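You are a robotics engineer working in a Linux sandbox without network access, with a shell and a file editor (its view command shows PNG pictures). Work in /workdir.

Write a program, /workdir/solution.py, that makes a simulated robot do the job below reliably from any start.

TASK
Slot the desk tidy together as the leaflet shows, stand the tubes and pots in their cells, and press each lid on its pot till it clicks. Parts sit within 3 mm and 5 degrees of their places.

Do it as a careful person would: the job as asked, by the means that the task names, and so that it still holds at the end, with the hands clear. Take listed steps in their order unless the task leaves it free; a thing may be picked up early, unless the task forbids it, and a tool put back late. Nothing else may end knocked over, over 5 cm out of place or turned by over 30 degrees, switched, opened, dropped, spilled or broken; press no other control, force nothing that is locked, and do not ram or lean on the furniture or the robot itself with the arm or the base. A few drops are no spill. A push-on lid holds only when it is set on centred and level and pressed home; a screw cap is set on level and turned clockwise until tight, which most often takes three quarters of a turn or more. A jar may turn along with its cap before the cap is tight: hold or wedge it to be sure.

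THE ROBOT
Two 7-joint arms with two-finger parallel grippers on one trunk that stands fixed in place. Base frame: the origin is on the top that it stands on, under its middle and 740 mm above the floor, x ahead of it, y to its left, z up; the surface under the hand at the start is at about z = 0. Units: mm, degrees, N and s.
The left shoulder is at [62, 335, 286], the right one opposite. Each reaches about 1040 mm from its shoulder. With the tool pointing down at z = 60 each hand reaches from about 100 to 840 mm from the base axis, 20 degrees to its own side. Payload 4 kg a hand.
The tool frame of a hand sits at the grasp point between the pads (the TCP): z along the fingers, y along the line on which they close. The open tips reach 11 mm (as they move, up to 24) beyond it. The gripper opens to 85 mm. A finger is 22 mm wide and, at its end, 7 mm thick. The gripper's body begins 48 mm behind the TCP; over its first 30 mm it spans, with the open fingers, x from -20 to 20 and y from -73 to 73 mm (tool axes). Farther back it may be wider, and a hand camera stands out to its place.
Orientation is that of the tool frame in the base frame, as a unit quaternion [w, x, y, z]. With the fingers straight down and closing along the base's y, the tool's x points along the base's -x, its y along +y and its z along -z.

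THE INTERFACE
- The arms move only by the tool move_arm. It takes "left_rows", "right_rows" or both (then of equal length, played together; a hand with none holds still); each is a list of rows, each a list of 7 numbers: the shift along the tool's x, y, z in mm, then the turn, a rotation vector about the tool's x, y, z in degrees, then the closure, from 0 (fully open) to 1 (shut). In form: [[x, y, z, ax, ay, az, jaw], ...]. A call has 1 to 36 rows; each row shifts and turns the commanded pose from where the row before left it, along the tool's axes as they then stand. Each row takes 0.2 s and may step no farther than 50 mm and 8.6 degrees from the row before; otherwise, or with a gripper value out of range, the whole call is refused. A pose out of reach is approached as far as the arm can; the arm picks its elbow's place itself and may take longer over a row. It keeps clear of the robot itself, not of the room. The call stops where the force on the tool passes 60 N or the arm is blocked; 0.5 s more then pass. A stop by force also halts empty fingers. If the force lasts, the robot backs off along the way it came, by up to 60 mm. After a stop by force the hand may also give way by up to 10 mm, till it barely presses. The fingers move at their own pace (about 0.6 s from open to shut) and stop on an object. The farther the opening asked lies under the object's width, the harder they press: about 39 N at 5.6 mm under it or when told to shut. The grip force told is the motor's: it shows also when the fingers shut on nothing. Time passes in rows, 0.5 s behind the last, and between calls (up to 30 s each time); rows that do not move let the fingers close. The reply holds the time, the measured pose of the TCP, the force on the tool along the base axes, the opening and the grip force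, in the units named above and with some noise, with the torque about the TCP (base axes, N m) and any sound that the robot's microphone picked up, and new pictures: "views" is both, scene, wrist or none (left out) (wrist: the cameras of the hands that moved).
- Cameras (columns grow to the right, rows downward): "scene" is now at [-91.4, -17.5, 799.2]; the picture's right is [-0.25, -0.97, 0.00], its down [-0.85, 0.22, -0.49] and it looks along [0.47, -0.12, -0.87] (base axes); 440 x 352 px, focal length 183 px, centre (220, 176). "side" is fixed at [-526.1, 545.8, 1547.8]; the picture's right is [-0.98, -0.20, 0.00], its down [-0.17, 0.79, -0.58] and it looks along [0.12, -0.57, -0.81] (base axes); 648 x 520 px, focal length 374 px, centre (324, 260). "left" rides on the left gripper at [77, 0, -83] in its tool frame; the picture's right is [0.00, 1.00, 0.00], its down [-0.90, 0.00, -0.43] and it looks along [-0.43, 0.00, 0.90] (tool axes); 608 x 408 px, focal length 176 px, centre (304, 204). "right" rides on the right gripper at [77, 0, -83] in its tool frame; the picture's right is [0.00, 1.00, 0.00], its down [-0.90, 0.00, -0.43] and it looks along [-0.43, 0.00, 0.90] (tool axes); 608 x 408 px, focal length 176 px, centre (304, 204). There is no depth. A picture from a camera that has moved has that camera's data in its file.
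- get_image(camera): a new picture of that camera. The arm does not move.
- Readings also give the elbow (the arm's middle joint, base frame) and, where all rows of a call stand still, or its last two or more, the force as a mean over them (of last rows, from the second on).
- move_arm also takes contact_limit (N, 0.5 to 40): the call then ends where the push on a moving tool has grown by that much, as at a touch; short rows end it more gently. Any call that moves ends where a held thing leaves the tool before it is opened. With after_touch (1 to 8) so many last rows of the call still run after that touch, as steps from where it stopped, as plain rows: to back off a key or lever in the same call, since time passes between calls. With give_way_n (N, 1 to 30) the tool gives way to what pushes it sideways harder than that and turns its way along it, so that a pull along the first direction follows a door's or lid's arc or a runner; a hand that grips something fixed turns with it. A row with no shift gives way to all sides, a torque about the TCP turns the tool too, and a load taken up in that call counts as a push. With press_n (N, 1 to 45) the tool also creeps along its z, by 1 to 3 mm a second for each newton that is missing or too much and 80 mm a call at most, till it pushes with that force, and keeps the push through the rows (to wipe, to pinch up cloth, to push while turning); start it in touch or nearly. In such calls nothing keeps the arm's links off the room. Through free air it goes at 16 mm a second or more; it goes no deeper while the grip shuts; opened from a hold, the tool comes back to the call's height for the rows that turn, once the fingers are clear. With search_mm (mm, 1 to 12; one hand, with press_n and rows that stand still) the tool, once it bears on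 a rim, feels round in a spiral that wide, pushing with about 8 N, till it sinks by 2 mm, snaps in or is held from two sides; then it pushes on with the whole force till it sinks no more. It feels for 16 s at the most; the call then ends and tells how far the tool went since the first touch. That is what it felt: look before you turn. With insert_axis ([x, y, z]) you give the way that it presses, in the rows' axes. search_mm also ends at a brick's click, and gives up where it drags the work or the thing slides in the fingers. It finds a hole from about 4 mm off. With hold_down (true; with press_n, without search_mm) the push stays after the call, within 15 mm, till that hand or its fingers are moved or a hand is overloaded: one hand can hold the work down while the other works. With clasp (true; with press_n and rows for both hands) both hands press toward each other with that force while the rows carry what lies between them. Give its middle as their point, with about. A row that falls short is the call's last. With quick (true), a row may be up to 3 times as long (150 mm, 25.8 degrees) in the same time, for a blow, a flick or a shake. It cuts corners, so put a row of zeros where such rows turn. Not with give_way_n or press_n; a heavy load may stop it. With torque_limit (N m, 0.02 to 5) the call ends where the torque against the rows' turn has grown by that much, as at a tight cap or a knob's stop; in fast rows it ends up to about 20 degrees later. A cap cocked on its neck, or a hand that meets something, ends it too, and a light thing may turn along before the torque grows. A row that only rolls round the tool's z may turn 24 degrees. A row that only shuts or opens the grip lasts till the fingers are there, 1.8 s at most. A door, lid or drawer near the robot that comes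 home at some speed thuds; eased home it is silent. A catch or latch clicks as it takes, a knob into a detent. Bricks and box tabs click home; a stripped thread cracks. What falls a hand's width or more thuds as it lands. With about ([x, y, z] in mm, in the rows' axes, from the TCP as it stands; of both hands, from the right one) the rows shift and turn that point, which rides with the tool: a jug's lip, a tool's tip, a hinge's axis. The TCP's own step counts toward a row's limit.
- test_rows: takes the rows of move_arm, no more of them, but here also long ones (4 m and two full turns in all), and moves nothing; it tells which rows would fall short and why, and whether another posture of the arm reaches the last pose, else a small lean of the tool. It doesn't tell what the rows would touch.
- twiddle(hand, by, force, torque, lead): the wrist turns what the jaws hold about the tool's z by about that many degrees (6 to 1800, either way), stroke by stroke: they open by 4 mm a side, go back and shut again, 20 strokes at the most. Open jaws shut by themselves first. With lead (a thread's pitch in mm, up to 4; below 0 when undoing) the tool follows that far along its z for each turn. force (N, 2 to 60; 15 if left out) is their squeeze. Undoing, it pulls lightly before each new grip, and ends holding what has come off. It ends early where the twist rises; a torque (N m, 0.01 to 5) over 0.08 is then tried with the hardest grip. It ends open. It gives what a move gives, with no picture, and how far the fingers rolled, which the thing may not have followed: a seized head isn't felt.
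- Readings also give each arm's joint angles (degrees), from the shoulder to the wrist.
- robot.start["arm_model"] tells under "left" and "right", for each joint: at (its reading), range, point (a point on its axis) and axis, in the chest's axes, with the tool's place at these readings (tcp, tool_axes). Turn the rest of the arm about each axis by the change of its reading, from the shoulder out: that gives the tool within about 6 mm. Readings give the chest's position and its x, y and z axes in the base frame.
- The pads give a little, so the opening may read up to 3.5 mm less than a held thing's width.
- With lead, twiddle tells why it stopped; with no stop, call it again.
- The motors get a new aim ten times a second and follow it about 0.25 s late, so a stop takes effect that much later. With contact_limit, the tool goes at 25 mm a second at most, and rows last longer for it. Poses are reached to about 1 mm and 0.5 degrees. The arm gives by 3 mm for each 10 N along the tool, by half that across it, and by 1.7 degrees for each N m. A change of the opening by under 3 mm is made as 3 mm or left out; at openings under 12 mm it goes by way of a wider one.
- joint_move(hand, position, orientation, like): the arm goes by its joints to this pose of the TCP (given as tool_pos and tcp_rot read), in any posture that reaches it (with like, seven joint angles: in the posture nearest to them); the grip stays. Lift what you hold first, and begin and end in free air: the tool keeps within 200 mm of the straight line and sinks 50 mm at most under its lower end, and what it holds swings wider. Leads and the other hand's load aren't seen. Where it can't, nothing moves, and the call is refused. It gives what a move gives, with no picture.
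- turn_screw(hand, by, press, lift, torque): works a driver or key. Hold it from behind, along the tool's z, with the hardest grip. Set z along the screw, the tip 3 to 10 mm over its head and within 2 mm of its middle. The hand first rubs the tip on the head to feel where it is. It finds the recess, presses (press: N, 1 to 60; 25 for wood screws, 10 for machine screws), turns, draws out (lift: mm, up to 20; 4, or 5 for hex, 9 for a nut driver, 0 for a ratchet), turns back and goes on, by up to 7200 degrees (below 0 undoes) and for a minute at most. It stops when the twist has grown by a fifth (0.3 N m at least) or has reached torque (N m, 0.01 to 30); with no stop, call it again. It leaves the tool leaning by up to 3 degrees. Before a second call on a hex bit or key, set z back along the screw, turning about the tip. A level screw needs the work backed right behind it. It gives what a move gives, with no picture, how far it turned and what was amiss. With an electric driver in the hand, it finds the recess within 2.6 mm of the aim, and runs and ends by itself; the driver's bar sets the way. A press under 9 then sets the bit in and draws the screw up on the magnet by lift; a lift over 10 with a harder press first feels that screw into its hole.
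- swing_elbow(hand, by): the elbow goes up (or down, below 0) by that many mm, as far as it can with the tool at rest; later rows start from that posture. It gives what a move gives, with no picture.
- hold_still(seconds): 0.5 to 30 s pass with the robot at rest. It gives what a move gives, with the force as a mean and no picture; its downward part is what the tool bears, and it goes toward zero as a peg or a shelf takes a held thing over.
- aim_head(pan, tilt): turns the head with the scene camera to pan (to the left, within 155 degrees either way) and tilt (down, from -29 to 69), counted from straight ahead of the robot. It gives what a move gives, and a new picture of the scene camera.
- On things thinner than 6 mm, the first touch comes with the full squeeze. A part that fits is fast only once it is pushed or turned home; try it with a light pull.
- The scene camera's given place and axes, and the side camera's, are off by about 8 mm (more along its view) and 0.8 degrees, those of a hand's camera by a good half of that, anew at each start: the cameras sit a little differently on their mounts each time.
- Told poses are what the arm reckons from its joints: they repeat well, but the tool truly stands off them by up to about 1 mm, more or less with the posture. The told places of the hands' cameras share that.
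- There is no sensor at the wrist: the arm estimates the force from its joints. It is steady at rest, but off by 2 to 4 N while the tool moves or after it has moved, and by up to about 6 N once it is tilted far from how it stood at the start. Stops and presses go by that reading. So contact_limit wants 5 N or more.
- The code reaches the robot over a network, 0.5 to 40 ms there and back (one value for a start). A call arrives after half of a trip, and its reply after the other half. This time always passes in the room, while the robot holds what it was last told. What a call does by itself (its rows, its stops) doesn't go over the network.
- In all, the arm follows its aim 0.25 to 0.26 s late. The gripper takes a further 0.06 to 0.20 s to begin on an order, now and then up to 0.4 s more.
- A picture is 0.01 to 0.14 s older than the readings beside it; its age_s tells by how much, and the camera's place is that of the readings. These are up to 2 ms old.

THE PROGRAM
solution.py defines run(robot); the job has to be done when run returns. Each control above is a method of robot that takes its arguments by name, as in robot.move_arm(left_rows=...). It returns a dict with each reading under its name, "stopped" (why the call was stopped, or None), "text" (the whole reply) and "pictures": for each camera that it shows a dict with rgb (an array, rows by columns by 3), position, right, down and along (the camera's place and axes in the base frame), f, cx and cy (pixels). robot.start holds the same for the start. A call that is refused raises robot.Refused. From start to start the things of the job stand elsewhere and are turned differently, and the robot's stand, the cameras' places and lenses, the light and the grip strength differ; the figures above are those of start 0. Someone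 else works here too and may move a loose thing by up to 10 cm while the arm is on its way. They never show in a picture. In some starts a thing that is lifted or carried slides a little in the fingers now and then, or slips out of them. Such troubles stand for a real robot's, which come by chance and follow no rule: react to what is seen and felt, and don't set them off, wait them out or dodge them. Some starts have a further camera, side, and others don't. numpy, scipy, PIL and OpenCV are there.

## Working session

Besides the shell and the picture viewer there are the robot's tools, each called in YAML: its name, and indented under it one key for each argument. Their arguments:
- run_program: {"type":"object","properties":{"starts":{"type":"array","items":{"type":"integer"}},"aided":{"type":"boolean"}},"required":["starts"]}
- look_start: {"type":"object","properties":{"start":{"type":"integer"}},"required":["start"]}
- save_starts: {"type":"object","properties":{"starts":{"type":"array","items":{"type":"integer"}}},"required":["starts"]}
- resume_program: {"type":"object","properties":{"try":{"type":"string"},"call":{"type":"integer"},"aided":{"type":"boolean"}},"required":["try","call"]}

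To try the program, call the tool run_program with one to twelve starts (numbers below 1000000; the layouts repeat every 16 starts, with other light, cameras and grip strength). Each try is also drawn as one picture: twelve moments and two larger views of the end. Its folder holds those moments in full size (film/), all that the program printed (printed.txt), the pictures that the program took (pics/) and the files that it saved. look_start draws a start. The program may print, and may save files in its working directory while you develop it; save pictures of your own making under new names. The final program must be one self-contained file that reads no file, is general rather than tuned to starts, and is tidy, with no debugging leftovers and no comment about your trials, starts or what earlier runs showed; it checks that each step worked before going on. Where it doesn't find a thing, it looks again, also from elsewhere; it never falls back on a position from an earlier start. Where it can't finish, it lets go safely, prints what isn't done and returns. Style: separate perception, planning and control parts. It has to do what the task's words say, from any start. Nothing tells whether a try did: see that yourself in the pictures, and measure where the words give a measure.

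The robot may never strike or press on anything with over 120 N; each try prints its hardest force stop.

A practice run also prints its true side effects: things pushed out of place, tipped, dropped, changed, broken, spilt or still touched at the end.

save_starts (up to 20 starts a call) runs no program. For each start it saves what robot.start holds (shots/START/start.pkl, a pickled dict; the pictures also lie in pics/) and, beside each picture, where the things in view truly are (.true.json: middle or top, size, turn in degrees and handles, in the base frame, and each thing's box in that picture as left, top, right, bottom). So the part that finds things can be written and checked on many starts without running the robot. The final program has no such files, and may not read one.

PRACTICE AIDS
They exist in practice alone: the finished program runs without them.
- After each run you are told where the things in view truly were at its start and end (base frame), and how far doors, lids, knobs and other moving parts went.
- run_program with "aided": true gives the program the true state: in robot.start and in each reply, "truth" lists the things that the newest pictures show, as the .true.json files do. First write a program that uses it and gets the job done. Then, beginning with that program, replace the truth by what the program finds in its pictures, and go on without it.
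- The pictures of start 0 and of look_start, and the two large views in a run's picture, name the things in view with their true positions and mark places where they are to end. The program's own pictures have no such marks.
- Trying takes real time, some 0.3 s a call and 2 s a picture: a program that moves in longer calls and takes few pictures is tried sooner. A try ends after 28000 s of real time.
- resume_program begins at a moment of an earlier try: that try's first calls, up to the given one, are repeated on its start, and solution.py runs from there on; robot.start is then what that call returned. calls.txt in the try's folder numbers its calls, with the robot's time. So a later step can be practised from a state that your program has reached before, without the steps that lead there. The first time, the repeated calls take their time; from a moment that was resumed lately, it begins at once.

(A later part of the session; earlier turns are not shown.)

```bash
cd /workdir; cut -c1-210 runs/033_start131/log.txt | sed -n 20,140p; grep -c DROPPED runs/033_*/log.txt
```

```text
140 v25   track s0.92 n348 fl0 moved [-0.1  0.4] berr[ 0.5 -0.9] 0.8 held err[ 0.4 -1.4  0.1] tilt4
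143 v26   track s0.90 n265 fl0 moved [ 0.1 -0.3] berr[ 0.4 -0.6] 0.6 held err[ 0.  -1.4  0.1] tilt4
153 v27   seated [-0.4  1.4  0.1] 0.2 [312.8 -50.   52.7] F[-0.3  2.5  8.7] op4.1  held err[-0.2 -1.4  0.4] tilt0
163 v28   track s0.91 n362 fl15 moved [-0.2 -0.1] berr[0.7 0.2] -0.2 
163 v28   inspect sloping panel 1 s0.88 n15 fl15 [0.2 0. ] TRUE[-1.  -0.5  0.5] tilt0
163 v28 PART sloping panel 2 left 14 [ 0.   0.  46.3] 0 0.0 0.0
167 v29   confirm s0.92 n132 fl38 own s0.94 n16 fl16 err[ 0.7 -0.6  0.4] tilt0
172 v30   confirm s0.82 n205 fl63 own s0.93 n28 fl28 err[-0.5 -0.3  0.5] tilt0
173 v30   grip [355.7 228.6  51.5] F[-0.8 -0.6  3. ] op4.1 
175 v31    ! DROP None ['heard: thud'] 0.0
175 v31   DROPPED [255.7 -48.8 207.2] F[-1.  -0.6  0.6] op0.0 
215 v36   track s0.73 n1387 fl19 moved [0.1 0.3] berr[ 0.7 -0. ] -0.2 
215 v36   searched sloping panel 2 0.66 [254.3 -46.2  13.7] 55 err[-0.6 -0.1  1.7] tilt57
215 v36 PART sloping panel 2 left 48 [  0.  -44.   42.3] 0 0.0 0.0
233 v36   astride [288.9  -3.1  60.1] F[ 0.7 -1.1  2. ] op13.9 TOUCH [288.6  -3.5  57.5]
236 v36   righted [253.5  -1.9  56.3] F[ 0.3 -1.9  2.4] op13.9  [254.9  -2.9  56.7]
237 v36   grip [253.5  -1.9  56.2] F[ 0.  -1.7  1.4] op0.0 
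237 v36   missed [253.5  -1.9  56.2] F[ 0.  -1.7  1.4] op0.0 
264 v41   track s0.67 n1303 fl15 moved [-0.2 -0. ] berr[ 0.9 -0. ] -0.2 
264 v41   searched sloping panel 2 0.30 [246.5 -46.   16.7] 90 err[ 0.3 -0.4 -0.8] tilt90
264 v41 PINCH sloping panel 2 None
264 v41 DRAG right pull 34 [274.3 -49.4  43. ] [ -0. -45.   0.]
286 v41    swing [ 48.  13. -10. 107.   3.  60.  21.] -> [-13.  -1.  17.  98.   0.  83.  40.] [-0.4  0.5  0.1] 4.1 None
304 v41   dragged [274.7 -91.5  42.9] F[-1.   2.1  7.2] op0.0 
330 v46   track s0.71 n1280 fl14 moved [ 0.7 -0.6] berr[0.2 0.5] -0.3 
330 v46   searched sloping panel 2 0.29 [246.5 -47.7  17. ] 90 err[-0.  -0.   0.3] tilt90
330 v46 PINCH sloping panel 2 None
330 v46 DRAG right pull 34 [274.3 -51.   43.3] [ -0. -45.   0.]
360 v46   dragged [275.5 -92.2  42.7] F[-3.3  4.3  6.4] op0.0 
385 v51   track s0.68 n1218 fl5 moved [-0.3  0.1] berr[0.4 0.5] -0.4 
385 v51   searched sloping panel 2 0.42 [247.7 -54.4  17. ] 90 err[-0.   0.3  0.1] tilt90
385 v51 PINCH sloping panel 2 None
385 v51 DRAG right pull 34 [275.5 -57.7  43.3] [-22.5 -39.    0. ]
415 v51   dragged [254.4 -95.   42.8] F[-0.1  3.4  7.2] op0.0 
442 v56   track s0.69 n1141 fl9 moved [ 0.2 -0. ] berr[0.2 0.5] -0.4 
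442 v56   searched sloping panel 2 0.31 [247.  -54.6  17.2] 90 err[-0.2  0.2 -0.2] tilt90
442 v56 PINCH sloping panel 2 None
442 v56 DRAG right pull 34 [274.8 -57.8  43.5] [-22.5 -39.    0. ]
474 v56   dragged [254.1 -92.   42.9] F[-1.3  6.   9. ] op0.0 
499 v61   track s0.67 n1123 fl12 moved [0.1 0. ] berr[0.1 0.4] -0.4 
499 v61   searched sloping panel 2 0.31 [246.7 -54.5  17.1] 90 err[-0.1  0.1  0. ] tilt90
499 v61 PINCH sloping panel 2 None
499 v61 DRAG right pull 35 [274.5 -57.9  43.4] [-22.5 -39.    0. ]
532 v61   dragged [253.6 -94.1  43. ] F[0.1 4.9 6.3] op0.0 
557 v66   track s0.67 n1114 fl6 moved [-0.1  0.2] berr[0.2 0.2] -0.4 
557 v66   searched sloping panel 2 0.39 [246.5 -54.6  17.2] 90 err[-0.2 -0.   0.3] tilt90
557 v66 PINCH sloping panel 2 None
557 v66 DRAG right pull 35 [274.3 -58.   43.5] [-22.5 -39.    0. ]
591 v66   dragged [253.2 -93.8  42.9] F[0.7 2.1 7.2] op0.0 
615 v71   track s0.68 n1125 fl14 moved [ 0.1 -0.1] berr[0.1 0.3] -0.3 
615 v71   searched sloping panel 2 0.21 [246.4 -54.5  17. ] 90 err[ 0.  -0.1  0.3] tilt90
615 v71 PART sloping panel 3 right 12 [ 0.   0.  46.3] 0 0.0 0.0
644 v72   confirm s0.99 n145 fl30 own s0.94 n16 fl16 err[ 0.1 -0.4  0.5] tilt0
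649 v73   confirm s0.84 n209 fl17 own s0.90 n27 fl27 err[-0.  -0.2  0.5] tilt0
650 v73   grip [355.4 195.7  51.5] F[-0.8 -0.7  0.1] op4.1 
657 v75   track s0.67 n201 fl1 moved [ 0.2 -0.1] berr[-0.2  0.4] -0.3 held err[-0.2 -0.7  0.5] tilt4
660 v76   track s0.70 n171 fl1 moved [-0.1  0.2] berr[-0.1  0.2] -0.3 held err[-0.2 -0.8  0.6] tilt4
668 v77   seated [-0.1  2.1 -0.3] 0.2 [199.8 -49.5  52.2] F[-1.8 -2.6 10.1] op4.1  held err[-0.2 -0.4  0.8] tilt0
676 v78   track s0.68 n226 fl15 moved [-0.1  0.8] berr[-0.1  0.7] -0.4 
676 v78   inspect sloping panel 3 s0.88 n15 fl15 [0.5 0. ] TRUE[-0.   0.5  0.5] tilt0
676 v78 PART sloping panel 4 right 7 [ 0.   0.  46.3] 0 0.0 0.0
683 v79   confirm s0.96 n176 fl17 own s0.94 n16 fl16 err[-0.  -0.3  0.5] tilt0
689 v80   confirm s0.78 n238 fl17 own s0.93 n28 fl28 err[-0.3 -0.3  0.5] tilt0
691 v80   grip [355.1 161.6  52. ] F[-2.7 -1.   1.3] op4.1 
698 v82   track s0.66 n185 fl15 moved [0.7 0.1] berr[-0.8  0.5] -0.1 held err[-0.4 -0.4  1.2] tilt4
700 v83   track s0.58 n134 fl4 moved [-0.4 -0. ] berr[-0.1  0.8] -0.3 held err[-0.1 -0.6  1.1] tilt4
711 v84   seated [ 0.4 -2.3 -0.1] 0.2 [143.2 -44.9  52.9] F[-1.2  0.1  1.4] op4.1  held err[-0.8 -0.1  0.6] tilt0
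718 v85   track s0.58 n165 fl28 moved [ 0.6 -1.4] berr[-0.1  0.1] 0.1 
718 v85   inspect sloping panel 4 s0.88 n15 fl15 [-0.1  0. ] TRUE[ 0.  -0.5  0.5] tilt0
748 v90   track s0.59 n726 fl109 moved [-0.1 -0.3] berr[-0.1  0.4] 0.0 
748 v90   searched sloping panel 2 0.29 [245.5 -53.5  17.1] 90 err[-0.1  0.7  0.4] tilt90
785 v95   track s0.64 n828 fl152 moved [ 0.1 -0.1] berr[-0.2  0.5] -0.0 
785 v95   searched sloping panel 2 0.17 [209.8 -49.6  14.4] 6 err[ 8.  -1.7 -6. ] tilt0
826 v100   searched sloping panel 2 0.81 [245.6 -53.4  17. ] 90 err[0.  0.7 0.4] tilt90
862 v105   track s0.59 n760 fl125 moved [-0.1 -0.1] berr[-0.1  0.6] 0.0 
862 v105   searched sloping panel 2 0.26 [245.6 -53.4  17. ] 90 err[-0.   0.7  0.4] tilt90
892 v107    swing [ 38.   4.  -0. 118.  -0.  58. 121.] -> [  -2.   -1.   28.  123.    0.   57. -131.] [-0.3 -0.   0. ] 13.3 None
924 v109   searched sloping panel 2 0.10 [ 365.4 -150.6   27. ] 33 err[-35.4  86.2  29.3] tilt7
955 v114   searched sloping panel 2 0.11 [381.5 296.   15.6] 23 err[307.3 -65.4 122.6] tilt7
995 v119   searched sloping panel 2 0.03 [ 307.5 -165.5  132.7] 134 err[-65.3 131.8 -28.8] tilt7
1037 v124   searched sloping panel 2 0.13 [373.6 229.6  13.4] 12 err[268.5 -56.1  44.6] tilt7
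1037 v124 PINCH sloping panel 2 None
1037 v124 DRAG right pull 29 [273.3 -57.2  43.4] [-21.7  12.5   0. ]
1084 v124   dragged [252.6 -44.5  42.9] F[ 0.6 -1.9  7.7] op0.0 
1111 v129   track s0.63 n864 fl150 moved [ 0. -0.] berr[-0.1  0.6] 0.0 
1111 v129   searched sloping panel 2 0.45 [244.8 -52.4  17. ] 90 err[-0.   0.5  0.1] tilt90
1111 v129 PINCH sloping panel 2 None
1111 v129 DRAG right pull 29 [272.5 -56.3  43.3] [-21.7  12.5   0. ]
1147 v129   dragged [253.2 -44.6  42.9] F[ 0.8 -3.   8.1] op0.0 
1175 v134   track s0.64 n876 fl149 moved [0.1 0. ] berr[-0.2  0.5] 0.0 
1175 v134   searched sloping panel 2 0.40 [244.2 -50.8  17. ] 90 err[-0.   0.5  0.8] tilt90
1175 v134 PINCH sloping panel 2 None
1175 v134 DRAG right pull 28 [271.9 -55.1  43.3] [-21.7  12.5   0. ]
1210 v134   dragged [252.3 -42.6  43. ] F[ 0.5 -3.5  6.8] op0.0 
1237 v139   track s0.65 n891 fl147 moved [ 0. -0.] berr[-0.3  0.5] 0.0 
1237 v139   searched sloping panel 2 0.37 [242.9 -49.1  17.1] 90 err[-0.1  0.3  0.3] tilt90
1237 v139 PINCH sloping panel 2 None
1237 v139 DRAG right pull 24 [270.4 -54.2  43.4] [ 0. 45.  0.]
1272 v139   dragged [269.6 -11.1  42.8] F[-2.4 -1.4  6.4] op0.0 
1298 v144   track s0.64 n898 fl135 moved [-0.1 -0.1] berr[-0.1  0.6] 0.1 
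1298 v144   searched sloping panel 2 0.40 [242.9 -44.8  16.9] 90 err[0.1 0.5 0.3] tilt90
1298 v144 PINCH sloping panel 2 None
1298 v144 DRAG right pull 23 [270.4 -49.9  43.2] [ 0. 45.  0.]
1331 v144   dragged [270.4  -6.1  42.7] F[-3.3 -3.1  6. ] op0.0 
1355 v149   track s0.64 n911 fl131 moved [0.  0.1] berr[-0.2  0.5] 0.0 
1355 v149   searched sloping panel 2 0.36 [243.  -44.9  16.9] 90 err[0.1 0.5 0.2] tilt90
1394 v154   track s0.70 n912 fl152 moved [ 0.1 -0. ] berr[-0.3  0.5] 0.0 
1394 v154   searched sloping panel 2 0.37 [242.8 -44.9  16.9] 90 err[0.1 0.4 0.4] tilt90
1394 v154 PINCH sloping panel 2 None
1394 v154 DRAG right pull 23 [270.3 -50.   43.2] [ 0. 45.  0.]
1430 v154   dragged [270.2  -6.7  42.9] F[-2.6 -1.9  7. ] op0.0 
1456 v159   track s0.64 n900 fl142 moved [ 0.1 -0.1] berr[-0.4  0.7] 0.0 
1456 v159   searched sloping panel 2 0.36 [243.1 -44.8  17. ] 90 err[-0.   0.7  0.1] tilt90
1499 v164   track s0.69 n900 fl150 moved [-0.1  0.1] berr[-0.4  0.5] -0.0 
1499 v164   searched sloping panel 2 0.42 [242.9 -45.   17. ] 90 err[0.  0.5 0.2] tilt90
1499 v164 PINCH sloping panel 2 None
1499 v164 DRAG right pull 23 [270.5 -49.9  43.3] [ 0. 45.  0.]
1535 v164   dragged [270.1  -6.2  42.8] F[-2.5 -3.7  7.3] op0.0 
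1561 v169   track s0.64 n899 fl129 moved [-0.2 -0.2] berr[-0.2  0.7] 0.0 
1561 v169   searched sloping panel 2 0.35 [243.3 -44.9  17. ] 90 err[ 0.   0.8 -0.1] tilt90
1603 v174   track s0.70 n909 fl154 moved [0.1 0.1] berr[-0.2  0.6] -0.0 
runs/033_start103/log.txt:0
runs/033_start113/log.txt:0
runs/033_start128/log.txt:0
runs/033_start130/log.txt:0
runs/033_start131/log.txt:1
runs/033_start132/log.txt:0
runs/033_start133/log.txt:0
runs/033_start134/log.txt:0
runs/033_start136/log.txt:0
runs/033_start137/log.txt:0
runs/033_start138/log.txt:2
runs/033_start139/log.txt:0
```

View /workdir/runs/033_start131/film.png

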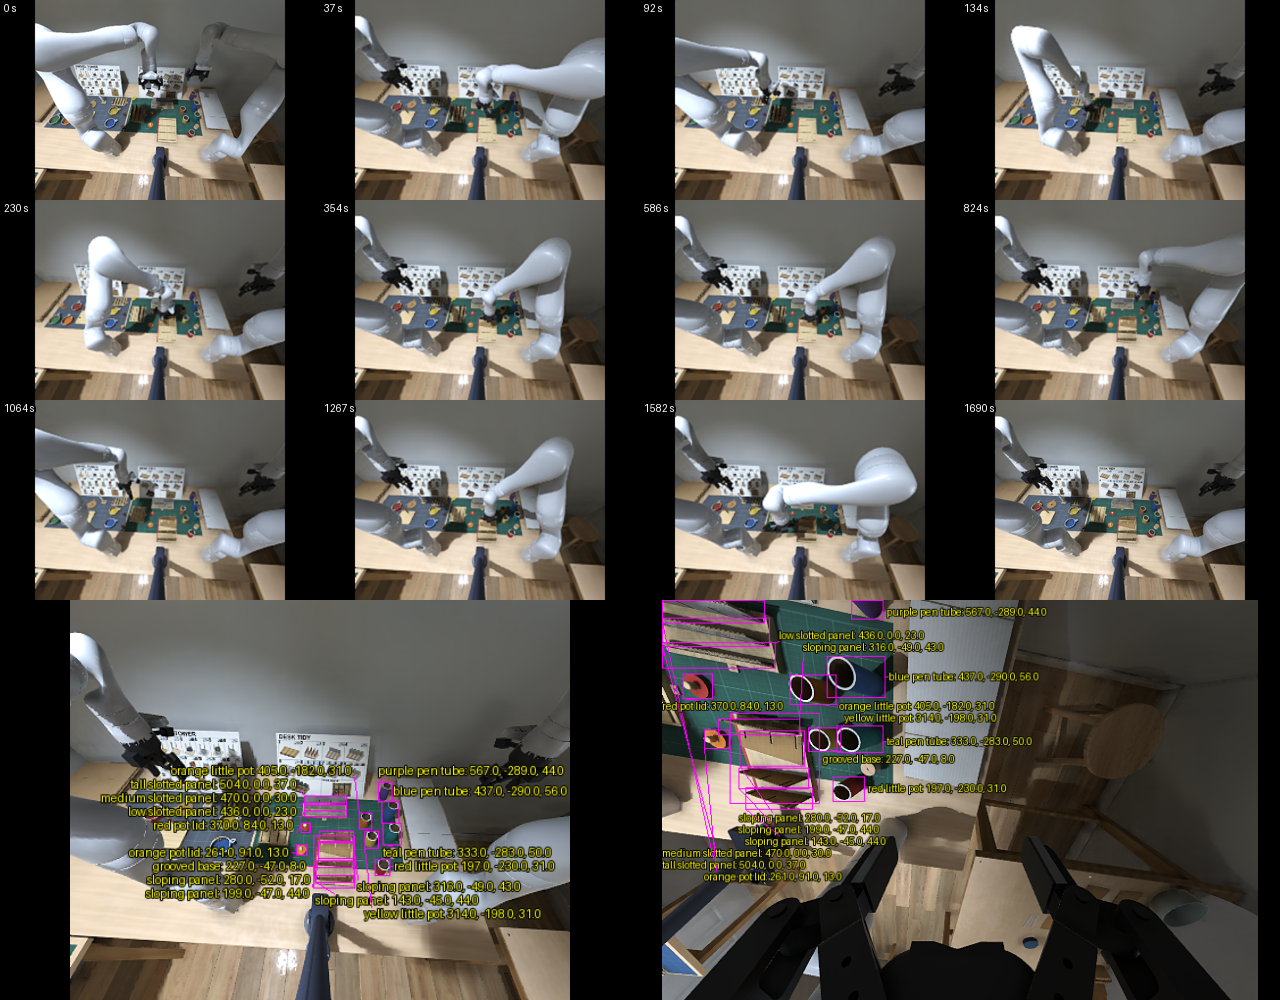

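```bash
cd /workdir; cat > dev/e.py <<'EOF'
import re,glob,numpy as np
A=lambda s:np.array(s.split(),float)
for f in sorted(glob.glob('/workdir/runs/0[23]*/log.txt')):
    last=None;drag=None
    for l in open(f):
        m=re.match(r'\d+ v\d+ +searched (.*panel(?: \d)?) (\d\.\d\d) \[(.*?)\] (\d+) err\[(.*?)\] tilt(\d+)',l)
        if m and np.linalg.norm(A(m[5]))<6:
            cur=(m[1],A(m[3]),int(m[6]))
            if drag and last and last[0]==cur[0]:
                sh=drag[2]; d=cur[1]-last[1]
                print(f[14:27],drag[0],last[0][:9],last[0][-1],'z%.0f'%last[1][2],'t%d'%last[2],'|%.0f|'%np.linalg.norm(sh),'got %.0f'%(d@sh/np.linalg.norm(sh)),'-> z%.0f t%d'%(cur[1][2],cur[2]),drag[3])
            drag=None; last=cur
        m=re.match(r'\d+ v\d+ DRAG \w+ (\w+) \d+ \[(.*?)\] \[(.*?)\]',l)
        if m: drag=[m[1],A(m[2]),A(m[3]),'']
        m=re.match(r'\d+ v\d+ +dragged .*F\[(.*?)\]',l)
        if m and drag: drag[3]=A(m[1]).round()
EOF
python3 dev/e.py | awk '{print}' | grep -v 033_start131 | cut -c1-100
```

```text
030_start110/ push low slott l z18 t120 |90| got 77 -> z5 t90 [-2.  1. -1.]
030_start110/ pull low slott l z5 t90 |25| got 19 -> z5 t91 [-1. -5.  8.]
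030_start110/ pull low slott l z5 t91 |25| got 20 -> z7 t99 [-1. -1.  6.]
030_start110/ pull low slott l z7 t99 |25| got 20 -> z4 t90 [1. 3. 6.]
030_start110/ pull low slott l z4 t90 |25| got 22 -> z4 t90 [-1.  3.  6.]
030_start110/ pull low slott l z4 t90 |25| got 20 -> z4 t90 [-3.  5.  6.]
030_start110/ pull low slott l z4 t90 |25| got 17 -> z2 t90 [-1.  4.  7.]
031_start115/ pull sloping p 3 z4 t74 |25| got 2 -> z5 t76 [-1. -0.  2.]
031_start115/ pull sloping p 3 z5 t76 |45| got 1 -> z5 t77 [-2.  3.  3.]
031_start115/ push sloping p 1 z22 t105 |125| got 65 -> z18 t107 [-0. -2. -0.]
031_start115/ pull sloping p 1 z18 t107 |100| got 1 -> z19 t107 [-4. -6.  7.]
031_start115/ pull sloping p 1 z18 t107 |100| got 1 -> z19 t107 [ 0. -6.  7.]
031_start115/ pull sloping p 1 z18 t107 |100| got 1 -> z19 t107 [-3. -9.  7.]
031_start115/ pull sloping p 1 z18 t107 |100| got 1 -> z19 t107 [ 2. -6.  4.]
031_start116/ push sloping p 4 z20 t105 |160| got 92 -> z16 t105 [-0.  0. -0.]
031_start119/ pull low slott l z75 t104 |100| got 77 -> z18 t90 [-1. -0.  0.]
031_start119/ pull low slott l z18 t90 |25| got 16 -> z18 t90 [-4. -0.  7.]
031_start120/ pull sloping p 1 z19 t104 |100| got 2 -> z17 t104 [-2. -0.  7.]
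031_start120/ pull sloping p 1 z18 t104 |100| got -4 -> z16 t105 [-0. -0.  3.]
032_start115/ pull sloping p 1 z21 t105 |45| got 5 -> z29 t116 [-1. -2. -1.]
032_start115/ push sloping p 1 z29 t116 |55| got 17 -> z24 t113 [-1. -1. -1.]
032_start115/ pull sloping p 1 z24 t113 |25| got -2 -> z19 t106 [ 1. -2.  1.]
032_start115/ pull sloping p 1 z19 t106 |25| got 0 -> z20 t106 [-0. -2. -1.]
032_start115/ pull sloping p 1 z19 t105 |25| got 0 -> z19 t105 [ 2. -3.  3.]
032_start115/ pull sloping p 1 z19 t105 |25| got -0 -> z19 t105 [-2. -3. -0.]
032_start123/ pull tall slot l z15 t70 |45| got 0 -> z16 t71 [ 0. -2.  5.]
032_start123/ pull tall slot l z16 t71 |25| got 0 -> z16 t72 [2. 0. 3.]
032_start123/ pull tall slot l z16 t72 |25| got 0 -> z16 t72 [-0. -0.  1.]
032_start123/ pull tall slot l z16 t72 |25| got 0 -> z16 t74 [ 2. -1.  3.]
032_start123/ pull tall slot l z16 t74 |25| got 0 -> z16 t76 [ 1. -0.  3.]
032_start123/ pull tall slot l z16 t76 |25| got 0 -> z18 t88 [ 2. -0.  5.]
032_start123/ pull tall slot l z18 t88 |25| got -0 -> z18 t90 [ 4. -2.  6.]
032_start123/ pull tall slot l z18 t90 |45| got 3 -> z21 t102 [ 1. -3.  6.]
032_start124/ pull sloping p 4 z17 t90 |45| got 28 -> z17 t90 [ 0. -2.  7.]
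032_start125/ push sloping p 1 z21 t105 |90| got 79 -> z26 t114 [3. 0. 5.]
032_start125/ push sloping p 1 z26 t114 |55| got 42 -> z20 t111 [ 1. -1.  1.]
032_start125/ pull sloping p 1 z21 t111 |25| got -0 -> z20 t111 [ 2. -2.  4.]
032_start125/ pull sloping p 1 z20 t111 |45| got 1 -> z22 t110 [ 2. -2.  6.]
032_start125/ pull sloping p 1 z20 t110 |70| got 3 -> z10 t90 [5. 0. 5.]
032_start125/ push tall slot l z3 t74 |90| got 77 -> z3 t75 [-1. -1.  2.]
032_start126/ pull tall slot l z16 t68 |25| got -0 -> z15 t68 [ 0. -1.  1.]
032_start126/ pull tall slot l z15 t68 |45| got 0 -> z15 t69 [-1. -4.  5.]
032_start126/ pull tall slot l z15 t69 |45| got 0 -> z16 t73 [ 2. -2.  5.]
032_start126/ pull tall slot l z16 t73 |25| got 0 -> z16 t73 [ 1. -2.  2.]
032_start126/ pull tall slot l z16 t73 |25| got 0 -> z16 t73 [ 0. -1.  1.]
032_start126/ pull tall slot l z16 t73 |25| got 0 -> z16 t74 [ 3. -3.  3.]
032_start126/ pull tall slot l z16 t74 |25| got -0 -> z17 t81 [ 2. -1.  4.]
032_start126/ pull tall slot l z17 t81 |25| got 0 -> z17 t85 [ 4. -1.  6.]
```

```bash
cd /workdir; grep -B3 -A8 DROPPED runs/033_start138/log.txt | cut -c1-190
```

```text
172 v30   confirm s0.82 n201 fl66 own s0.94 n29 fl29 err[-0.6  0.7  0.5] tilt0
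173 v30   grip [354.2 228.6  52.1] F[0.3 0.6 1. ] op4.0 
175 v31    ! DROP ow 4 (left hand): the held thing left the tool; the commanded pose is now the measured one [] 0.0
175 v31   DROPPED [355.3 228.3 200.7] F[ 0.  -0.8 -1. ] op0.0 ow 4 (left hand): the held thing left the tool; the commanded pose is now the measured one
204 v36   searched sloping panel 2 0.59 [355.6 228.8   6. ] 0 err[-0.4 -0.6  0.5] tilt0
204 v36 PART sloping panel 2 left 14 [ 0.   0.  46.3] 0 0.0 0.0
221 v37   confirm s0.95 n137 fl41 own s0.88 n15 fl15 err[-0.6 -0.1  0.5] tilt0
226 v38   confirm s0.91 n226 fl67 own s0.94 n29 fl29 err[-0.5  0.4  0.5] tilt0
227 v38   grip [355.  228.1  52.4] F[ 1.6 -0.1 -1.4] op4.0 
233 v40   track s0.95 n311 fl15 moved [-0.2  0.7] berr[ 0.2 -0.6] 0.5 SLIP[ -0.    0.2 -15.5  -0.3   0.    0. ] held err[-0.8  0.5  0.5] tilt4
235 v41   track s0.92 n220 fl3 moved [-0.5 -0.5] berr[ 0.7 -0.1] 0.4 SLIP[ -0.    0.8 -14.7   0.3  -0.   -0. ] held err[0.1 0.  0.3] tilt4
243 v42   seated [ 0.2  0.  -0. ] 0.3 [334.2  43.2  68.4] F[-5.2  1.4  7.3] op4.0  SLIP[ -0.    0.6 -15.    0.3  -0.   -0. ] held err[0.1 1.2 0.5] tilt0
--
672 v118   confirm yellow pot 0.32 [  97.4 -147.4] err[0.6 0.4 0. ] tilt0
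674 v118   grip [  97.6 -147.7   73.1] F[2.3 0.2 0.5] op42.9 
675 v118    ! DROP w 11 (left hand): the held thing left the tool; the commanded pose is now the measured one ['heard: thud'] 40.0
675 v118   DROPPED [271.4 -61.8 234.9] F[-0.5 -0.2 -0.9] op40.0 w 11 (left hand): the held thing left the tool; the commanded pose is now the measured one
697 v123   track s0.84 n1316 fl350 moved [-0.5  0.8] berr[-1.2  0.5] 0.4 
697 v123   searched yellow pot 0.75 [224.2 -86.4   0. ] 0 err[-1.2  0.4  0. ] tilt0
697 v123 PART yellow pot left 20 [ 0.   0.  72.6] 0 40.0 140.0
704 v124   confirm yellow pot 0.60 [223.7 -86.7] err[-0.7  0.7  0. ] tilt0
708 v125   confirm yellow pot 0.46 [223.4 -86.9] err[-0.4  0.9  0. ] tilt0
710 v125   grip [223.3 -86.7  72.6] F[ 1.4 -0.6 -0.6] op42.9 
714 v126   track s0.90 n211 fl43 moved [ 0.1 -0.1] berr[-1.5  1. ] 0.3 held err[ 0.2 -0.3 -0. ] tilt0
716 v127   track s0.92 n193 fl44 moved [-0.1  1.1] berr[-1.5  0.7] 0.4 held err[-0.4  0.2 -0. ] tilt0
```

```bash
cd /workdir/dev; cat > e.py <<'EOF'
from dd import *
from b import arms
import pickle
for c in cases([(33,131)]):
    if c.n in (42,72,170):
        r=find_any_way(c.views,c.part,c.scene,c.place,150.); p=c.part; sc=c.scene; pose=sc.loose[p]=r.pose
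        pickle.dump(((33,131),c.n,pose.pos,pose.rot),open(f'/tmp/pose_131_{c.n}.pkl','wb'))
        pts=obstacles(p,sc,arms); things=np.r_[pts,rims(sc,pose.apply(p.corners()))]
        print(c.n,pose.pos,sc.base.local(pose.apply(p.border())))
        for cost,tool,w in edge_grips(p,pose):
            print('  ',pose.local(tool.pos),round(w),round(clearance(tool,w+11,things),1),round(clearance(tool,w+6,things),1),[round(pose_cost(a,tool,w),0) for a in arms])
        for q in ways_to_pass(p,pose,sc,arms,pts): print('  pass',q.arm.side,pose.local(q.tool.pos),round(q.cost))
EOF
python3 e.py
```

```text
42 [246.54 -45.98  16.72] [[-24.99 -69.91  16.72]
 [-63.76 -65.67  16.72]
 [-82.8   73.21  16.72]
 [-10.23  65.29  16.72]]
   [ 19.45 -52.5   21.44] 45 -3.3 -0.8 [np.float64(1.0), np.float64(4.0)]
   [ 18.67 -35.    23.63] 50 -5.7 -3.2 [np.float64(1.0), np.float64(5.0)]
   [ 17.88 -17.5   25.81] 54 -4.4 -5.6 [np.float64(1.0), np.float64(5.0)]
   [16.88  0.   28.  ] 58 -5.7 -5.4 [np.float64(2.0), np.float64(1.0)]
   [16.88  0.   28.  ] 58 -5.7 -5.4 [np.float64(1.0), np.float64(6.0)]
   [15.81 17.5  30.19] 63 -3.6 -4.1 [np.float64(2.0), np.float64(1.0)]
   [14.74 35.   32.38] 67 -2.9 -4.7 [np.float64(1.0), np.float64(1.0)]
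   [13.51 52.5  34.56] 71 -5.6 -5.7 [np.float64(2.0), np.float64(1.0)]
  pass right [ 19.45 -52.5   21.44] 23
  pass left [ 19.45 -52.5   21.44] 4
  pass right [ 18.67 -35.    23.63] 25
  pass left [ 18.67 -35.    23.63] 7
  pass right [ 17.88 -17.5   25.81] 29
  pass left [ 17.88 -17.5   25.81] 10
  pass right [16.88  0.   28.  ] 15
  pass right [16.88  0.   28.  ] 32
  pass left [16.88  0.   28.  ] 14
  pass right [15.81 17.5  30.19] 17
  pass right [14.74 35.   32.38] 11
  pass right [13.51 52.5  34.56] 8
72 [246.43 -54.48  16.99] [[-26.13 -60.95  16.99]
 [-64.88 -56.53  16.99]
 [-83.23  82.45  16.99]
 [-10.71  74.17  16.99]]
   [ 19.45 -52.5   21.44] 45 -4.3 -1.9 [np.float64(1.0), np.float64(4.0)]
   [ 18.67 -35.    23.62] 50 -5.8 -4.2 [np.float64(1.0), np.float64(5.0)]
   [ 17.88 -17.5   25.81] 54 -5.1 -5.9 [np.float64(1.0), np.float64(5.0)]
   [16.88  0.   28.  ] 58 -5.1 -5.7 [np.float64(2.0), np.float64(1.0)]
   [16.88  0.   28.  ] 58 -5.1 -5.7 [np.float64(1.0), np.float64(6.0)]
   [15.81 17.5  30.19] 63 -2.8 -5.3 [np.float64(1.0), np.float64(1.0)]
   [14.74 35.   32.37] 67 -5.2 -5.8 [np.float64(1.0), np.float64(1.0)]
   [13.51 52.5  34.56] 71 -5.8 -5.8 [np.float64(2.0), np.float64(1.0)]
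  pass right [ 19.45 -52.5   21.44] 23
  pass left [ 19.45 -52.5   21.44] 4
  pass right [ 18.67 -35.    23.62] 25
  pass left [ 18.67 -35.    23.62] 7
  pass right [ 17.88 -17.5   25.81] 29
  pass left [ 17.88 -17.5   25.81] 10
  pass right [16.88  0.   28.  ] 15
  pass right [16.88  0.   28.  ] 32
  pass left [16.88  0.   28.  ] 14
  pass right [15.81 17.5  30.19] 17
  pass right [14.74 35.   32.37] 11
  pass right [13.51 52.5  34.56] 8
170 [243.28 -44.91  16.99] [[-26.99 -68.82  16.99]
 [-65.52 -62.75  16.99]
 [-77.94  76.88  16.99]
 [ -5.83  65.52  16.99]]
   [ 19.45 -52.5   21.44] 45 -4.5 -2.2 [np.float64(1.0), np.float64(3.0)]
   [ 18.67 -35.    23.63] 50 -5.8 -3.7 [np.float64(1.0), np.float64(4.0)]
   [ 17.88 -17.5   25.81] 54 -3.8 -3.8 [np.float64(1.0), np.float64(4.0)]
   [16.88 -0.   28.  ] 58 -5.6 -5.7 [np.float64(4.0), np.float64(1.0)]
   [16.88 -0.   28.  ] 58 -5.6 -5.7 [np.float64(1.0), np.float64(5.0)]
   [15.81 17.5  30.19] 63 -5.8 -4.3 [np.float64(3.0), np.float64(1.0)]
   [14.74 35.   32.38] 67 -4.2 -5.8 [np.float64(2.0), np.float64(1.0)]
   [13.51 52.5  34.56] 71 -5.8 -5.8 [np.float64(2.0), np.float64(1.0)]
  pass right [ 19.45 -52.5   21.44] 23
  pass left [ 19.45 -52.5   21.44] 4
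  pass right [ 18.67 -35.    23.63] 25
  pass left [ 18.67 -35.    23.63] 7
  pass right [ 17.88 -17.5   25.81] 29
  pass left [ 17.88 -17.5   25.81] 10
  pass right [16.88 -0.   28.  ] 15
  pass right [16.88 -0.   28.  ] 32
  pass left [16.88 -0.   28.  ] 14
  pass right [15.81 17.5  30.19] 17
  pass right [14.74 35.   32.38] 11
  pass right [13.51 52.5  34.56] 8
```

```bash
cd /workdir; cat > dev/e.py <<'EOF'
import re,glob,numpy as np
A=lambda s:np.array(s.split(),float)
for f in sorted(glob.glob('/workdir/runs/0[23]*/log.txt')):
    L=open(f).read().split('\n')
    for i,l in enumerate(L):
        if ' astride ' in l:
            s=next(x for x in L[i::-1] if 'searched' in x); p=next(x for x in L[i::-1] if 'PART' in x)
            m=re.match(r'\d+ v\d+ +searched (.*panel(?: \d)?) (\d\.\d\d) \[(.*?)\] (\d+) err\[(.*?)\] tilt(\d+)',s)
            if not m or int(m[4])<15: continue
            nxt=' '.join(L[i+1:i+4]); ok='missed' not in nxt
            a=re.findall(r'\[(.*?)\]',l)
            print(f[14:26],m[1][:16],'t',m[4],m[6],'err',A(m[5]),'z',A(m[3])[2],'along',A(re.search(r'\[(.*?)\]',p)[1])[1],'short',(A(a[0])-A(a[-1]))[2].round(1),'OK' if ok else 'MISS')
EOF
python3 dev/e.py
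```

```text
020_start61/ sloping panel 4 t 29 29 err [ 0.  -0.3  0.9] z 30.0 along 0.0 short 0.0 OK
020_start63/ sloping panel 3 t 26 25 err [0.  0.9 0.9] z 11.4 along -44.0 short 2.7 OK
020_start63/ sloping panel 3 t 22 22 err [0.1 0.  0.8] z 12.4 along 0.0 short -0.3 OK
031_start116 sloping panel 2 t 27 26 err [ 0.6  0.3 -1.4] z 13.2 along -44.0 short -0.4 OK
031_start116 tall slotted pan t 42 42 err [ 0.1 -0.2 -0.2] z 13.2 along 0.0 short -0.3 OK
031_start117 sloping panel 3 t 36 36 err [ 0.4  0.5 -0.5] z 14.8 along 0.0 short 12.8 MISS
031_start117 sloping panel 3 t 34 33 err [0.2 0.2 0.3] z 12.4 along -28.0 short 6.3 MISS
031_start117 sloping panel 3 t 34 33 err [0.1 0.3 0.5] z 12.3 along 28.0 short 15.5 MISS
031_start117 sloping panel 3 t 34 33 err [0.3 0.3 0.3] z 12.4 along 44.0 short 15.5 MISS
031_start117 sloping panel 3 t 34 33 err [0.1 0.3 0.4] z 12.4 along -44.0 short 5.5 MISS
031_start117 sloping panel 3 t 34 33 err [0.2 0.3 0.4] z 12.2 along 12.0 short 14.8 MISS
031_start117 sloping panel 3 t 34 33 err [0.1 0.5 0.3] z 12.5 along -12.0 short 7.0 MISS
031_start117 sloping panel 3 t 33 33 err [0.5 0.3 0.7] z 11.6 along -12.0 short 7.3 MISS
031_start117 sloping panel 1 t 35 33 err [-0.5  0.1  0.1] z 13.3 along 0.0 short 7.2 MISS
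031_start117 sloping panel 1 t 34 33 err [-0.4  0.2 -0.5] z 13.4 along 28.0 short 12.8 MISS
031_start117 sloping panel 1 t 35 33 err [-0.1 -0.3 -0.1] z 13.1 along 44.0 short 14.5 MISS
031_start117 sloping panel 1 t 35 33 err [-0.4  0.6  0.1] z 13.2 along -12.0 short 6.5 MISS
031_start117 sloping panel 1 t 35 33 err [-0.2 -0.6  0.2] z 13.0 along 12.0 short 15.3 MISS
031_start117 sloping panel 1 t 36 33 err [-0.9 -0.5 -0.4] z 14.4 along -28.0 short 5.7 MISS
031_start117 sloping panel 1 t 34 33 err [-0.5 -1.  -0.8] z 13.7 along -44.0 short 4.7 MISS
031_start117 sloping panel 1 t 35 33 err [-0.4 -3.3 -0.8] z 14.0 along 0.0 short 8.8 MISS
031_start118 sloping panel 3 t 57 57 err [-0.1  0.8 -0.4] z 13.5 along -44.0 short 0.0 MISS
031_start118 sloping panel 3 t 56 57 err [-0.3  0.9 -0.6] z 13.4 along -44.0 short 0.0 OK
031_start119 sloping panel 3 t 31 29 err [ 0.3 -0.2  0. ] z 12.9 along -44.0 short 0.6 OK
031_start121 tall slotted pan t 26 27 err [-0.3  0.3  0.5] z 13.7 along 0.0 short -1.1 OK
031_start121 medium slotted p t 53 53 err [ 0.4  1.3 -0.3] z 16.2 along 0.0 short -0.4 MISS
031_start121 medium slotted p t 33 31 err [-0.8 -1.3  0.9] z 14.5 along 0.0 short -0.1 OK
031_start122 sloping panel 1 t 52 52 err [-1.1  0.2  0.4] z 20.5 along -28.0 short 0.4 MISS
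031_start122 sloping panel 1 t 52 52 err [-0.5  0.5 -0.3] z 21.4 along 0.0 short 0.8 OK
031_start122 sloping panel 2 t 28 26 err [ 0.2 -0.5 -1.1] z 12.8 along -44.0 short -0.3 OK
031_start122 medium slotted p t 55 54 err [-0.5  0.6  0.3] z 16.4 along 12.0 short 0.8 OK
032_start116 medium slotted p t 54 53 err [-0.4 -0.1 -0.4] z 14.4 along 0.0 short 2.4 MISS
032_start116 medium slotted p t 41 40 err [ 0.  -0.5  0.4] z 17.4 along 0.0 short -0.8 MISS
032_start116 medium slotted p t 53 53 err [ 0.7  0.6 -0.1] z 14.0 along -44.0 short 1.6 MISS
032_start116 medium slotted p t 52 51 err [-0.1 -0.2  0.1] z 14.3 along -12.0 short 0.1 MISS
032_start116 medium slotted p t 52 51 err [ 0.3 -0.5 -0.5] z 14.3 along -12.0 short -0.3 MISS
032_start116 medium slotted p t 52 51 err [ 0.3 -0.  -0.4] z 14.3 along -12.0 short -0.1 OK
032_start120 medium slotted p t 56 57 err [-0.3 -1.5 -0.6] z 16.6 along 0.0 short 1.4 OK
032_start123 sloping panel 1 t 29 28 err [-0.2 -0.4 -0.3] z 17.1 along 0.0 short -0.8 OK
032_start123 sloping panel 3 t 24 24 err [-1.2 -0.9  0.3] z 11.0 along 44.0 short 10.5 MISS
032_start123 sloping panel 3 t 25 24 err [-1.4 -0.8  0.4] z 11.0 along -44.0 short 2.8 OK
032_start124 sloping panel 2 t 37 36 err [ 0.6 -2.5  1. ] z 14.2 along 0.0 short 9.1 MISS
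032_start124 sloping panel 2 t 34 37 err [-0.6 -2.7 -0.1] z 13.6 along 12.0 short 13.7 MISS
032_start124 sloping panel 2 t 34 36 err [-0.4 -2.3 -0.1] z 13.7 along 28.0 short 13.2 MISS
032_start124 sloping panel 2 t 35 36 err [-1.1 -2.6 -0.5] z 13.7 along -28.0 short 4.8 MISS
032_start124 sloping panel 2 t 38 36 err [ 1.  -2.3  0.2] z 15.8 along 44.0 short 12.2 MISS
032_start124 sloping panel 2 t 37 36 err [ 0.5 -2.7 -0. ] z 15.1 along -44.0 short 4.0 OK
032_start124 sloping panel 4 t 27 27 err [ 0.7 -2.  -0.3] z 12.0 along -44.0 short 3.4 OK
032_start126 sloping panel 1 t 20 19 err [-1.  -0.3 -0.9] z 17.1 along 0.0 short -0.4 OK
032_start126 sloping panel 2 t 24 25 err [-0.8 -1.1  1.5] z 10.6 along 0.0 short -0.7 OK
033_start131 sloping panel 2 t 55 57 err [-0.6 -0.1  1.7] z 13.7 along -44.0 short 2.6 MISS
```

```bash
cd /workdir/dev; cat ed.py; cat > e.py <<'EOF'
from ed import *
sub('10','''    def stood_up(self, pose):
        """The pose turned about the panel's foot till it no longer leans."""
        return pose.nudged([0, 0, 0, 0, math.degrees(math.atan2(pose.rot[2, 0], pose.rot[2, 2])), 0])
''','''    def stood_up(self, pose, share=1.0):
        """The pose turned about the panel's foot till it no longer leans, or by a share of that."""
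        return pose.nudged([0, 0, 0, 0, share * math.degrees(math.atan2(pose.rot[2, 0], pose.rot[2, 2])), 0])
''')
cut('35','def astride(panel','def plan_taking','''def straddle(panel, pose):
    """For straddling a leaning panel's top edge: the gap between it and the outer finger, and the fingers' opening."""
    lean = math.radians(90.0 - steepness(pose))
    gap = max(5.0 - 5.0 * lean, 2.4) + 8.0 * panel.slope * math.sin(lean)
    return gap, max(approach_opening(panel), gap + 1.5 + BOARD / math.cos(lean) + STRADDLE_DEPTH * math.tan(lean))


def astride(panel, pose, grasp, gap, opening):
    """Where the finger tips straddle a leaning panel's top edge, turned as for a grasp once it stands up."""
    along, upright, outer = grasp.pos[1], panel.stood_up(pose), -upper_face(pose)
    middle = pose.apply([outer * BOARD / 2, along, panel.top(along)]) + outer * (gap - opening / 2) * upright.rot[:, 0]
    return Pose(middle, upright.rot @ grasp.rot) @ level(0.0, 0.0, STRADDLE_DEPTH - tip_reach(opening))


def righting(panel, pose, grasp, opening):
    """The arc on which the outer finger takes a panel's top edge along, as long as it is too flat to slide up."""
    lean = 90.0 - steepness(pose)
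    return [astride(panel, panel.stood_up(pose, 1.0 - left / lean), grasp, -0.5, opening)
            for left in np.arange(lean, 25.0, -4.0)]


''')
sub('35','''        points = np.r_[points, floor(scene, pose.pos)]
        plan = best_plan(part, part.stood_up(pose), target, points, arms, working,
                         lambda arm, grasp: pose_cost(arm, astride(part, pose, grasp), approach_opening(part), points))
''','''        points, (gap, opening) = np.r_[points, floor(scene, pose.pos)], straddle(part, pose)
        plan = best_plan(part, part.stood_up(pose), target, points, arms, working,
                         lambda arm, grasp: pose_cost(arm, astride(part, pose, grasp, gap, opening), opening, points))
''')
sub('35','DEEPEST = 34.0\n','DEEPEST = 34.0\nSTRADDLE_DEPTH = 7.0\n')
sub('35','''def steepness(pose):
    """How far from flat a panel lies."""
    return math.degrees(math.acos(min(1.0, abs(pose.rot[2, 0]))))


''','')
sub('10','''@dataclass(eq=False)
class Panel(Part):''','''def steepness(pose):
    """How far from flat a panel lies."""
    return math.degrees(math.acos(min(1.0, abs(pose.rot[2, 0]))))


@dataclass(eq=False)
class Panel(Part):''')
sub('35','for along in (0, -12, 12, -28, 28, -44, 44) if','for along in (0, -12, 12, -28, 28, -44, 44, -60) if')
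sub('35','''        for arm, share, spin in itertools.product(arms, (0.2, 0.35, 0.5, 0.65, 0.8), (90.0, -90.0)):
            spot = pose.apply([0.0, end, share * panel.top(end)])
            tool = pointing_down(spot - 20.0 * way + (tip_reach(0.0) - 3.0) * UP, bearing(way) + spin)
''','''        for arm, share, spin, dip in itertools.product(arms, (0.2, 0.35, 0.5, 0.65, 0.8), (90.0, -90.0), (3.0, 0.8)):
            spot = pose.apply([0.0, end, share * panel.top(end)])
            tool = pointing_down(spot - 20.0 * way + (tip_reach(0.0) - dip) * UP, bearing(way) + spin)
''')
sub('35','cost + 20.0 * abs(share - 0.5)))\n        yield','cost + 20.0 * abs(share - 0.5) - 3.0 * dip))\n        yield')
sub('35','''def plan_drag(panel, scene, arms):
    """How to shift a fallen panel so that it comes to lie flat, with room for the fingers at its edges."""''',
'''def plan_drag(panel, scene, arms, pull_slipped):
    """How to shift a fallen panel so that it comes to lie flat, with room for the fingers at its edges.

    A pull is less sure than a push, and after one has slipped it is the last resort."""''')
sub('35','''    return min((drag for drag in drags if drag.cost < 3 * CRAMPED), key=by_cost, default=None)''',
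'''    return min((drag for drag in drags if drag.cost < 3 * CRAMPED), default=None,
               key=lambda drag: drag.cost + drag.on_face * (3 * CRAMPED if pull_slipped else 20.0))''')
sub('50','''        arm, start, goal = self.arm, astride(panel, pose, plan.grasp), panel.stood_up(pose) @ plan.grasp
        arm.asked = approach_opening(panel)
        self.reach(start, -start.rot[:, 2])
        note('astride', self, start.pos)
        if np.linalg.norm(arm.pose.pos - start.pos) < 4.5:
            above = goal @ level(0.0, 0.0, min(0.0, goal.local(start.pos)[2]))
''','''        arm, (gap, opening) = self.arm, straddle(panel, pose)
        start, goal = astride(panel, pose, plan.grasp, gap, opening), panel.stood_up(pose) @ plan.grasp
        arm.asked = opening
        self.reach(start, -start.rot[:, 2])
        note('astride', self, start.pos)
        if np.linalg.norm(arm.pose.pos - start.pos) < 4.5:
            arm.follow(righting(panel, pose, plan.grasp, opening), contact_limit=10.0)
            arm.asked = approach_opening(panel)
            above = goal @ level(0.0, 0.0, min(0.0, goal.local(arm.aim.pos)[2]))
''')
sub('50','''        self.search_for(panel, middle + arm.pose.pos - drag.tool.pos)
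''','''        self.search_for(panel, middle + arm.pose.pos - drag.tool.pos)
        gone = (self.scene.poses()[panel].apply(panel.middle) - middle) @ drag.shift / (drag.shift @ drag.shift)
        self.pull_slipped = drag.on_face and gone < 0.3
''')
sub('50','plan_drag(panel, scene, self.arms) if','plan_drag(panel, scene, self.arms, self.pull_slipped) if')
sub('50','''    """Takes parts into a hand, however they stand or lie, and sets them down."""

''','''    """Takes parts into a hand, however they stand or lie, and sets them down."""

    def __init__(self, robot):
        super().__init__(robot)
        self.pull_slipped = False

''')
sub('27','''            angles = np.c_[uniform(-60, 60), uniform(-2, 2), yaw + uniform(-6, 6)]
            rest = uniform(RACK_FLOOR, BASE_TOP + 2.0)
''','''            angles = np.c_[uniform(-60, 60), often(uniform(-2, 2), uniform(-10, 10)), yaw + uniform(-6, 6)]
            rest = often(uniform(RACK_FLOOR, BASE_TOP + 2.0), uniform(BASE_TOP, 55.0))
''')
sub('27','range(6 if yaw is None else 2)','range(6 if yaw is None else 3)')
EOF
python3 e.py; ./build.sh dev/rec.py; cat dv.py | head -30; grep -n "tall slotted" ../runs/032_start127/log.txt | cut -c1-150
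```

```text
S='/workdir/dev/src/'
import glob
def sub(f,a,b,n=1):
    f=glob.glob(S+f+'*')[0] if not f.startswith('/') else f
    s=open(f).read(); assert s.count(a)>=1,(f,a); assert n==0 or s.count(a)==1,('many',f,a); open(f,'w').write(s.replace(a,b))
def cut(f,a,b,new=''):
    """replace from the start of a up to (not including) b"""
    f=glob.glob(S+f+'*')[0] if not f.startswith('/') else f
    s=open(f).read(); assert s.count(a)==1,(f,a,s.count(a)); i=s.index(a); j=len(s) if b is None else s.index(b,i+1); open(f,'w').write(s[:i]+new+s[j:])
2824 solution.py
import sys,pickle,glob,numpy as np,cv2,types,os
sys.path.insert(0,'/workdir/dev')
src=''.join(open(f).read() for f in sorted(glob.glob('/workdir/dev/src/*.py')))
import tempfile; _d=tempfile.mkdtemp(); open(_d+"/sol_mod.py","w").write(src); sys.path.insert(0,_d)
from sol_mod import *
import sol_mod
NOTES={}
sol_mod.note=lambda t,*a: NOTES.__setitem__(t,a)
from vt import save
np.set_printoptions(precision=2,suppress=True,linewidth=200)
def rundir(n):
    if isinstance(n,tuple): return sorted(glob.glob(f'/workdir/runs/{int(n[0]):03d}_start{n[1]}'))[0]
    if isinstance(n,str): return sorted(glob.glob(f'/workdir/runs/*_start{n}'))[-1]
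    return sorted(glob.glob(f'/workdir/runs/{int(n):03d}_*'))[0]
def truth(s):
    import json
    return {(t['name'] if t['name']!='sloping panel' else f"sl{i}"):t for i,t in enumerate(json.load(open(f'/workdir/shots/{s%16}/pics/000_scene.true.json'))['things'])}
def views(n,mount=None):
    out=[]
    with open(rundir(n)+'/views.pkl','rb') as fh:
        while True:
            try: d=pickle.load(fh)
            except EOFError: break
            v=View(dict(rgb=d['rgb'],f=d['f'],cx=304,cy=204),Pose(*d['tool']),d['opening'],Pose(*d['mount']))
            v.tag,v.side,v.time,v.truth=d['tag'],d['side'],d['time'],d['truth']; out.append(v)
    for s in('left','right'):
        vs=[v for v in out if v.side==s]
        for v in vs: v.remount(vs[-1].mount)
    return out
def pic(v,sc=1.5,crop=None,gain=1,pts=(),mask=False,text=None):
138:964 v123 PART tall slotted panel right 9 [ 0.   0.  52.3] 0 0.0 0.0
142:988 v126 EVENT drop tall slotted panel 8 [357.8 -39.6 214.6]
147:1018 v131   searched tall slotted panel 0.07 [543.4 -37.3   8.7] 3 err[-185.6   14.2   22.7] tilt9
151:1064 v136   searched tall slotted panel 0.06 [562.3  -9.2  65.3] 163 err[195.5 -22.9  31.6] tilt9
153:1112 v141   searched tall slotted panel 0.12 [356.9 -42.4  28.9] 12 err[-1.4  4.6  2.7] tilt9
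155:1166 v146   searched tall slotted panel 0.21 [447.9 262.7   3.3] 90 err[  57.7  -90.7 -324.7] tilt9
156:1208 v151   searched tall slotted panel 0.12 [343.8 453.2  11.7] 98 err[  51.6 -483.5  -56.2] tilt9
158:1256 v156   searched tall slotted panel 0.09 [334.8 281.2  62.9] 160 err[-293.    21.9   77.1] tilt9
160:1299 v161   searched tall slotted panel 0.06 [ 346.6 -418.6   22.8] 46 err[-298.     6.6 -281.8] tilt9
161:1342 v165   searched tall slotted panel 0.10 [ 344.8 -476.2   44.5] 110 err[169.9   8.3 380.9] tilt9
195:<run_path>.Baffled: the tall slotted panel was not found
```

```bash
cd /workdir/dev; cat > e.py <<'EOF'
from dd import *
J=[]
sol_mod.note=lambda t,*a: J.append(a) if t=='judged' else None
ims=[]
for c in cases([(32,127)]):
    if c.n in (132,137,142):
        J.clear()
        r=find_any_way(c.views,c.part,c.scene,c.place,150.)
        t=np.array(c.truth['centre'])
        print(c.n,c.place,c.truth,r.sureness,r.pose.apply(c.part.middle),r.pose.tilt)
        for p,f,s,fav in sorted(J,key=lambda j:np.linalg.norm(j[1].pose.apply(p.middle if 0 else c.part.middle)-t))[:4]:
            print('   ',f.pose.apply(p.middle)-t,round(f.pose.tilt),round(f.share(),2),f.count(),f.count(FLUTES),f.count(NOTCHES),round(s,2))
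        if c.n==132:
            pose=min(J,key=lambda j:np.linalg.norm(j[1].pose.apply(c.part.middle)-t))[1].pose
            for v in c.views:
                q=v.project(t[None])[0]; x,y=int(np.clip(q[0],110,498)),int(np.clip(q[1],100,308))
                ims.append(pic(v,2.,(x-110,y-100,x+110,y+100),pts=[pose.apply(c.part.corners())]))
save('/workdir/pics/m.png',ims,3)
EOF
sed -n 30,45p dv.py; python3 e.py
```

```text
def pic(v,sc=1.5,crop=None,gain=1,pts=(),mask=False,text=None):
    im=v.rgb.copy()
    if gain!=1: im=255*(im/255)**(1/gain)
    if mask: im[v.free==0]=im[v.free==0]*[1,.6,.6]+[40,0,0]
    x0,y0,x1,y1=crop or (0,0,608,408)
    im=np.clip(cv2.resize(im[y0:y1,x0:x1],None,fx=sc,fy=sc,interpolation=cv2.INTER_CUBIC),0,255).astype(np.uint8)
    for P,col in pts:
        P=np.asarray(P,float)
        if not len(P): continue
        q=v.project(P) if P.shape[-1]==3 else P
        for a in q.reshape(-1,2):
            if np.abs(a).max()<3000: cv2.circle(im,(int(((a[0]+.5-x0)*sc-.5)*16),int(((a[1]+.5-y0)*sc-.5)*16)),16,col,-1,cv2.LINE_AA,4)
    if text: cv2.putText(im,str(text),(3,14),0,0.5,(255,255,0),1)
    return im
def flat(v,frame,ur,vr,res=4,gain=1,grid=10):
    a=np.arange(ur[0],ur[1],1/res);b=np.arange(vr[1],vr[0],-1/res)
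132 [357.8 -39.6   0. ] {'name': 'tall slotted panel', 'centre': [357.0, -31.0, 61.0], 'size': [192.0, 4.0, 62.0], 'yaw': -89.0, 'tilt': 9, 'foot_top_z': [16.0, 107.0]} 0.058615433917271656 [381.25 -44.57  42.93] 9.064274060231728
    [  0.57  -7.24 -15.01] 2 0.45 115 43 0 -0.21
    [ 16.37 -21.01  18.71] 160 0.36 139 0 16 0.25
    [ 24.42   2.76 -21.48] 7 0.32 156 26 18 0.4
    [ 24.25 -13.57 -18.07] 9 0.39 183 32 14 0.45Traceback (most recent call last):
  File "/workdir/dev/e.py", line 17, in <module>
    ims.append(pic(v,2.,(x-110,y-100,x+110,y+100),pts=[pose.apply(c.part.corners())]))
               ~~~^^^^^^^^^^^^^^^^^^^^^^^^^^^^^^^^^^^^^^^^^^^^^^^^^^^^^^^^^^^^^^^^^^^
  File "/workdir/dev/dv.py", line 36, in pic
    for P,col in pts:
        ^^^^^
ValueError: too many values to unpack (expected 2)
```

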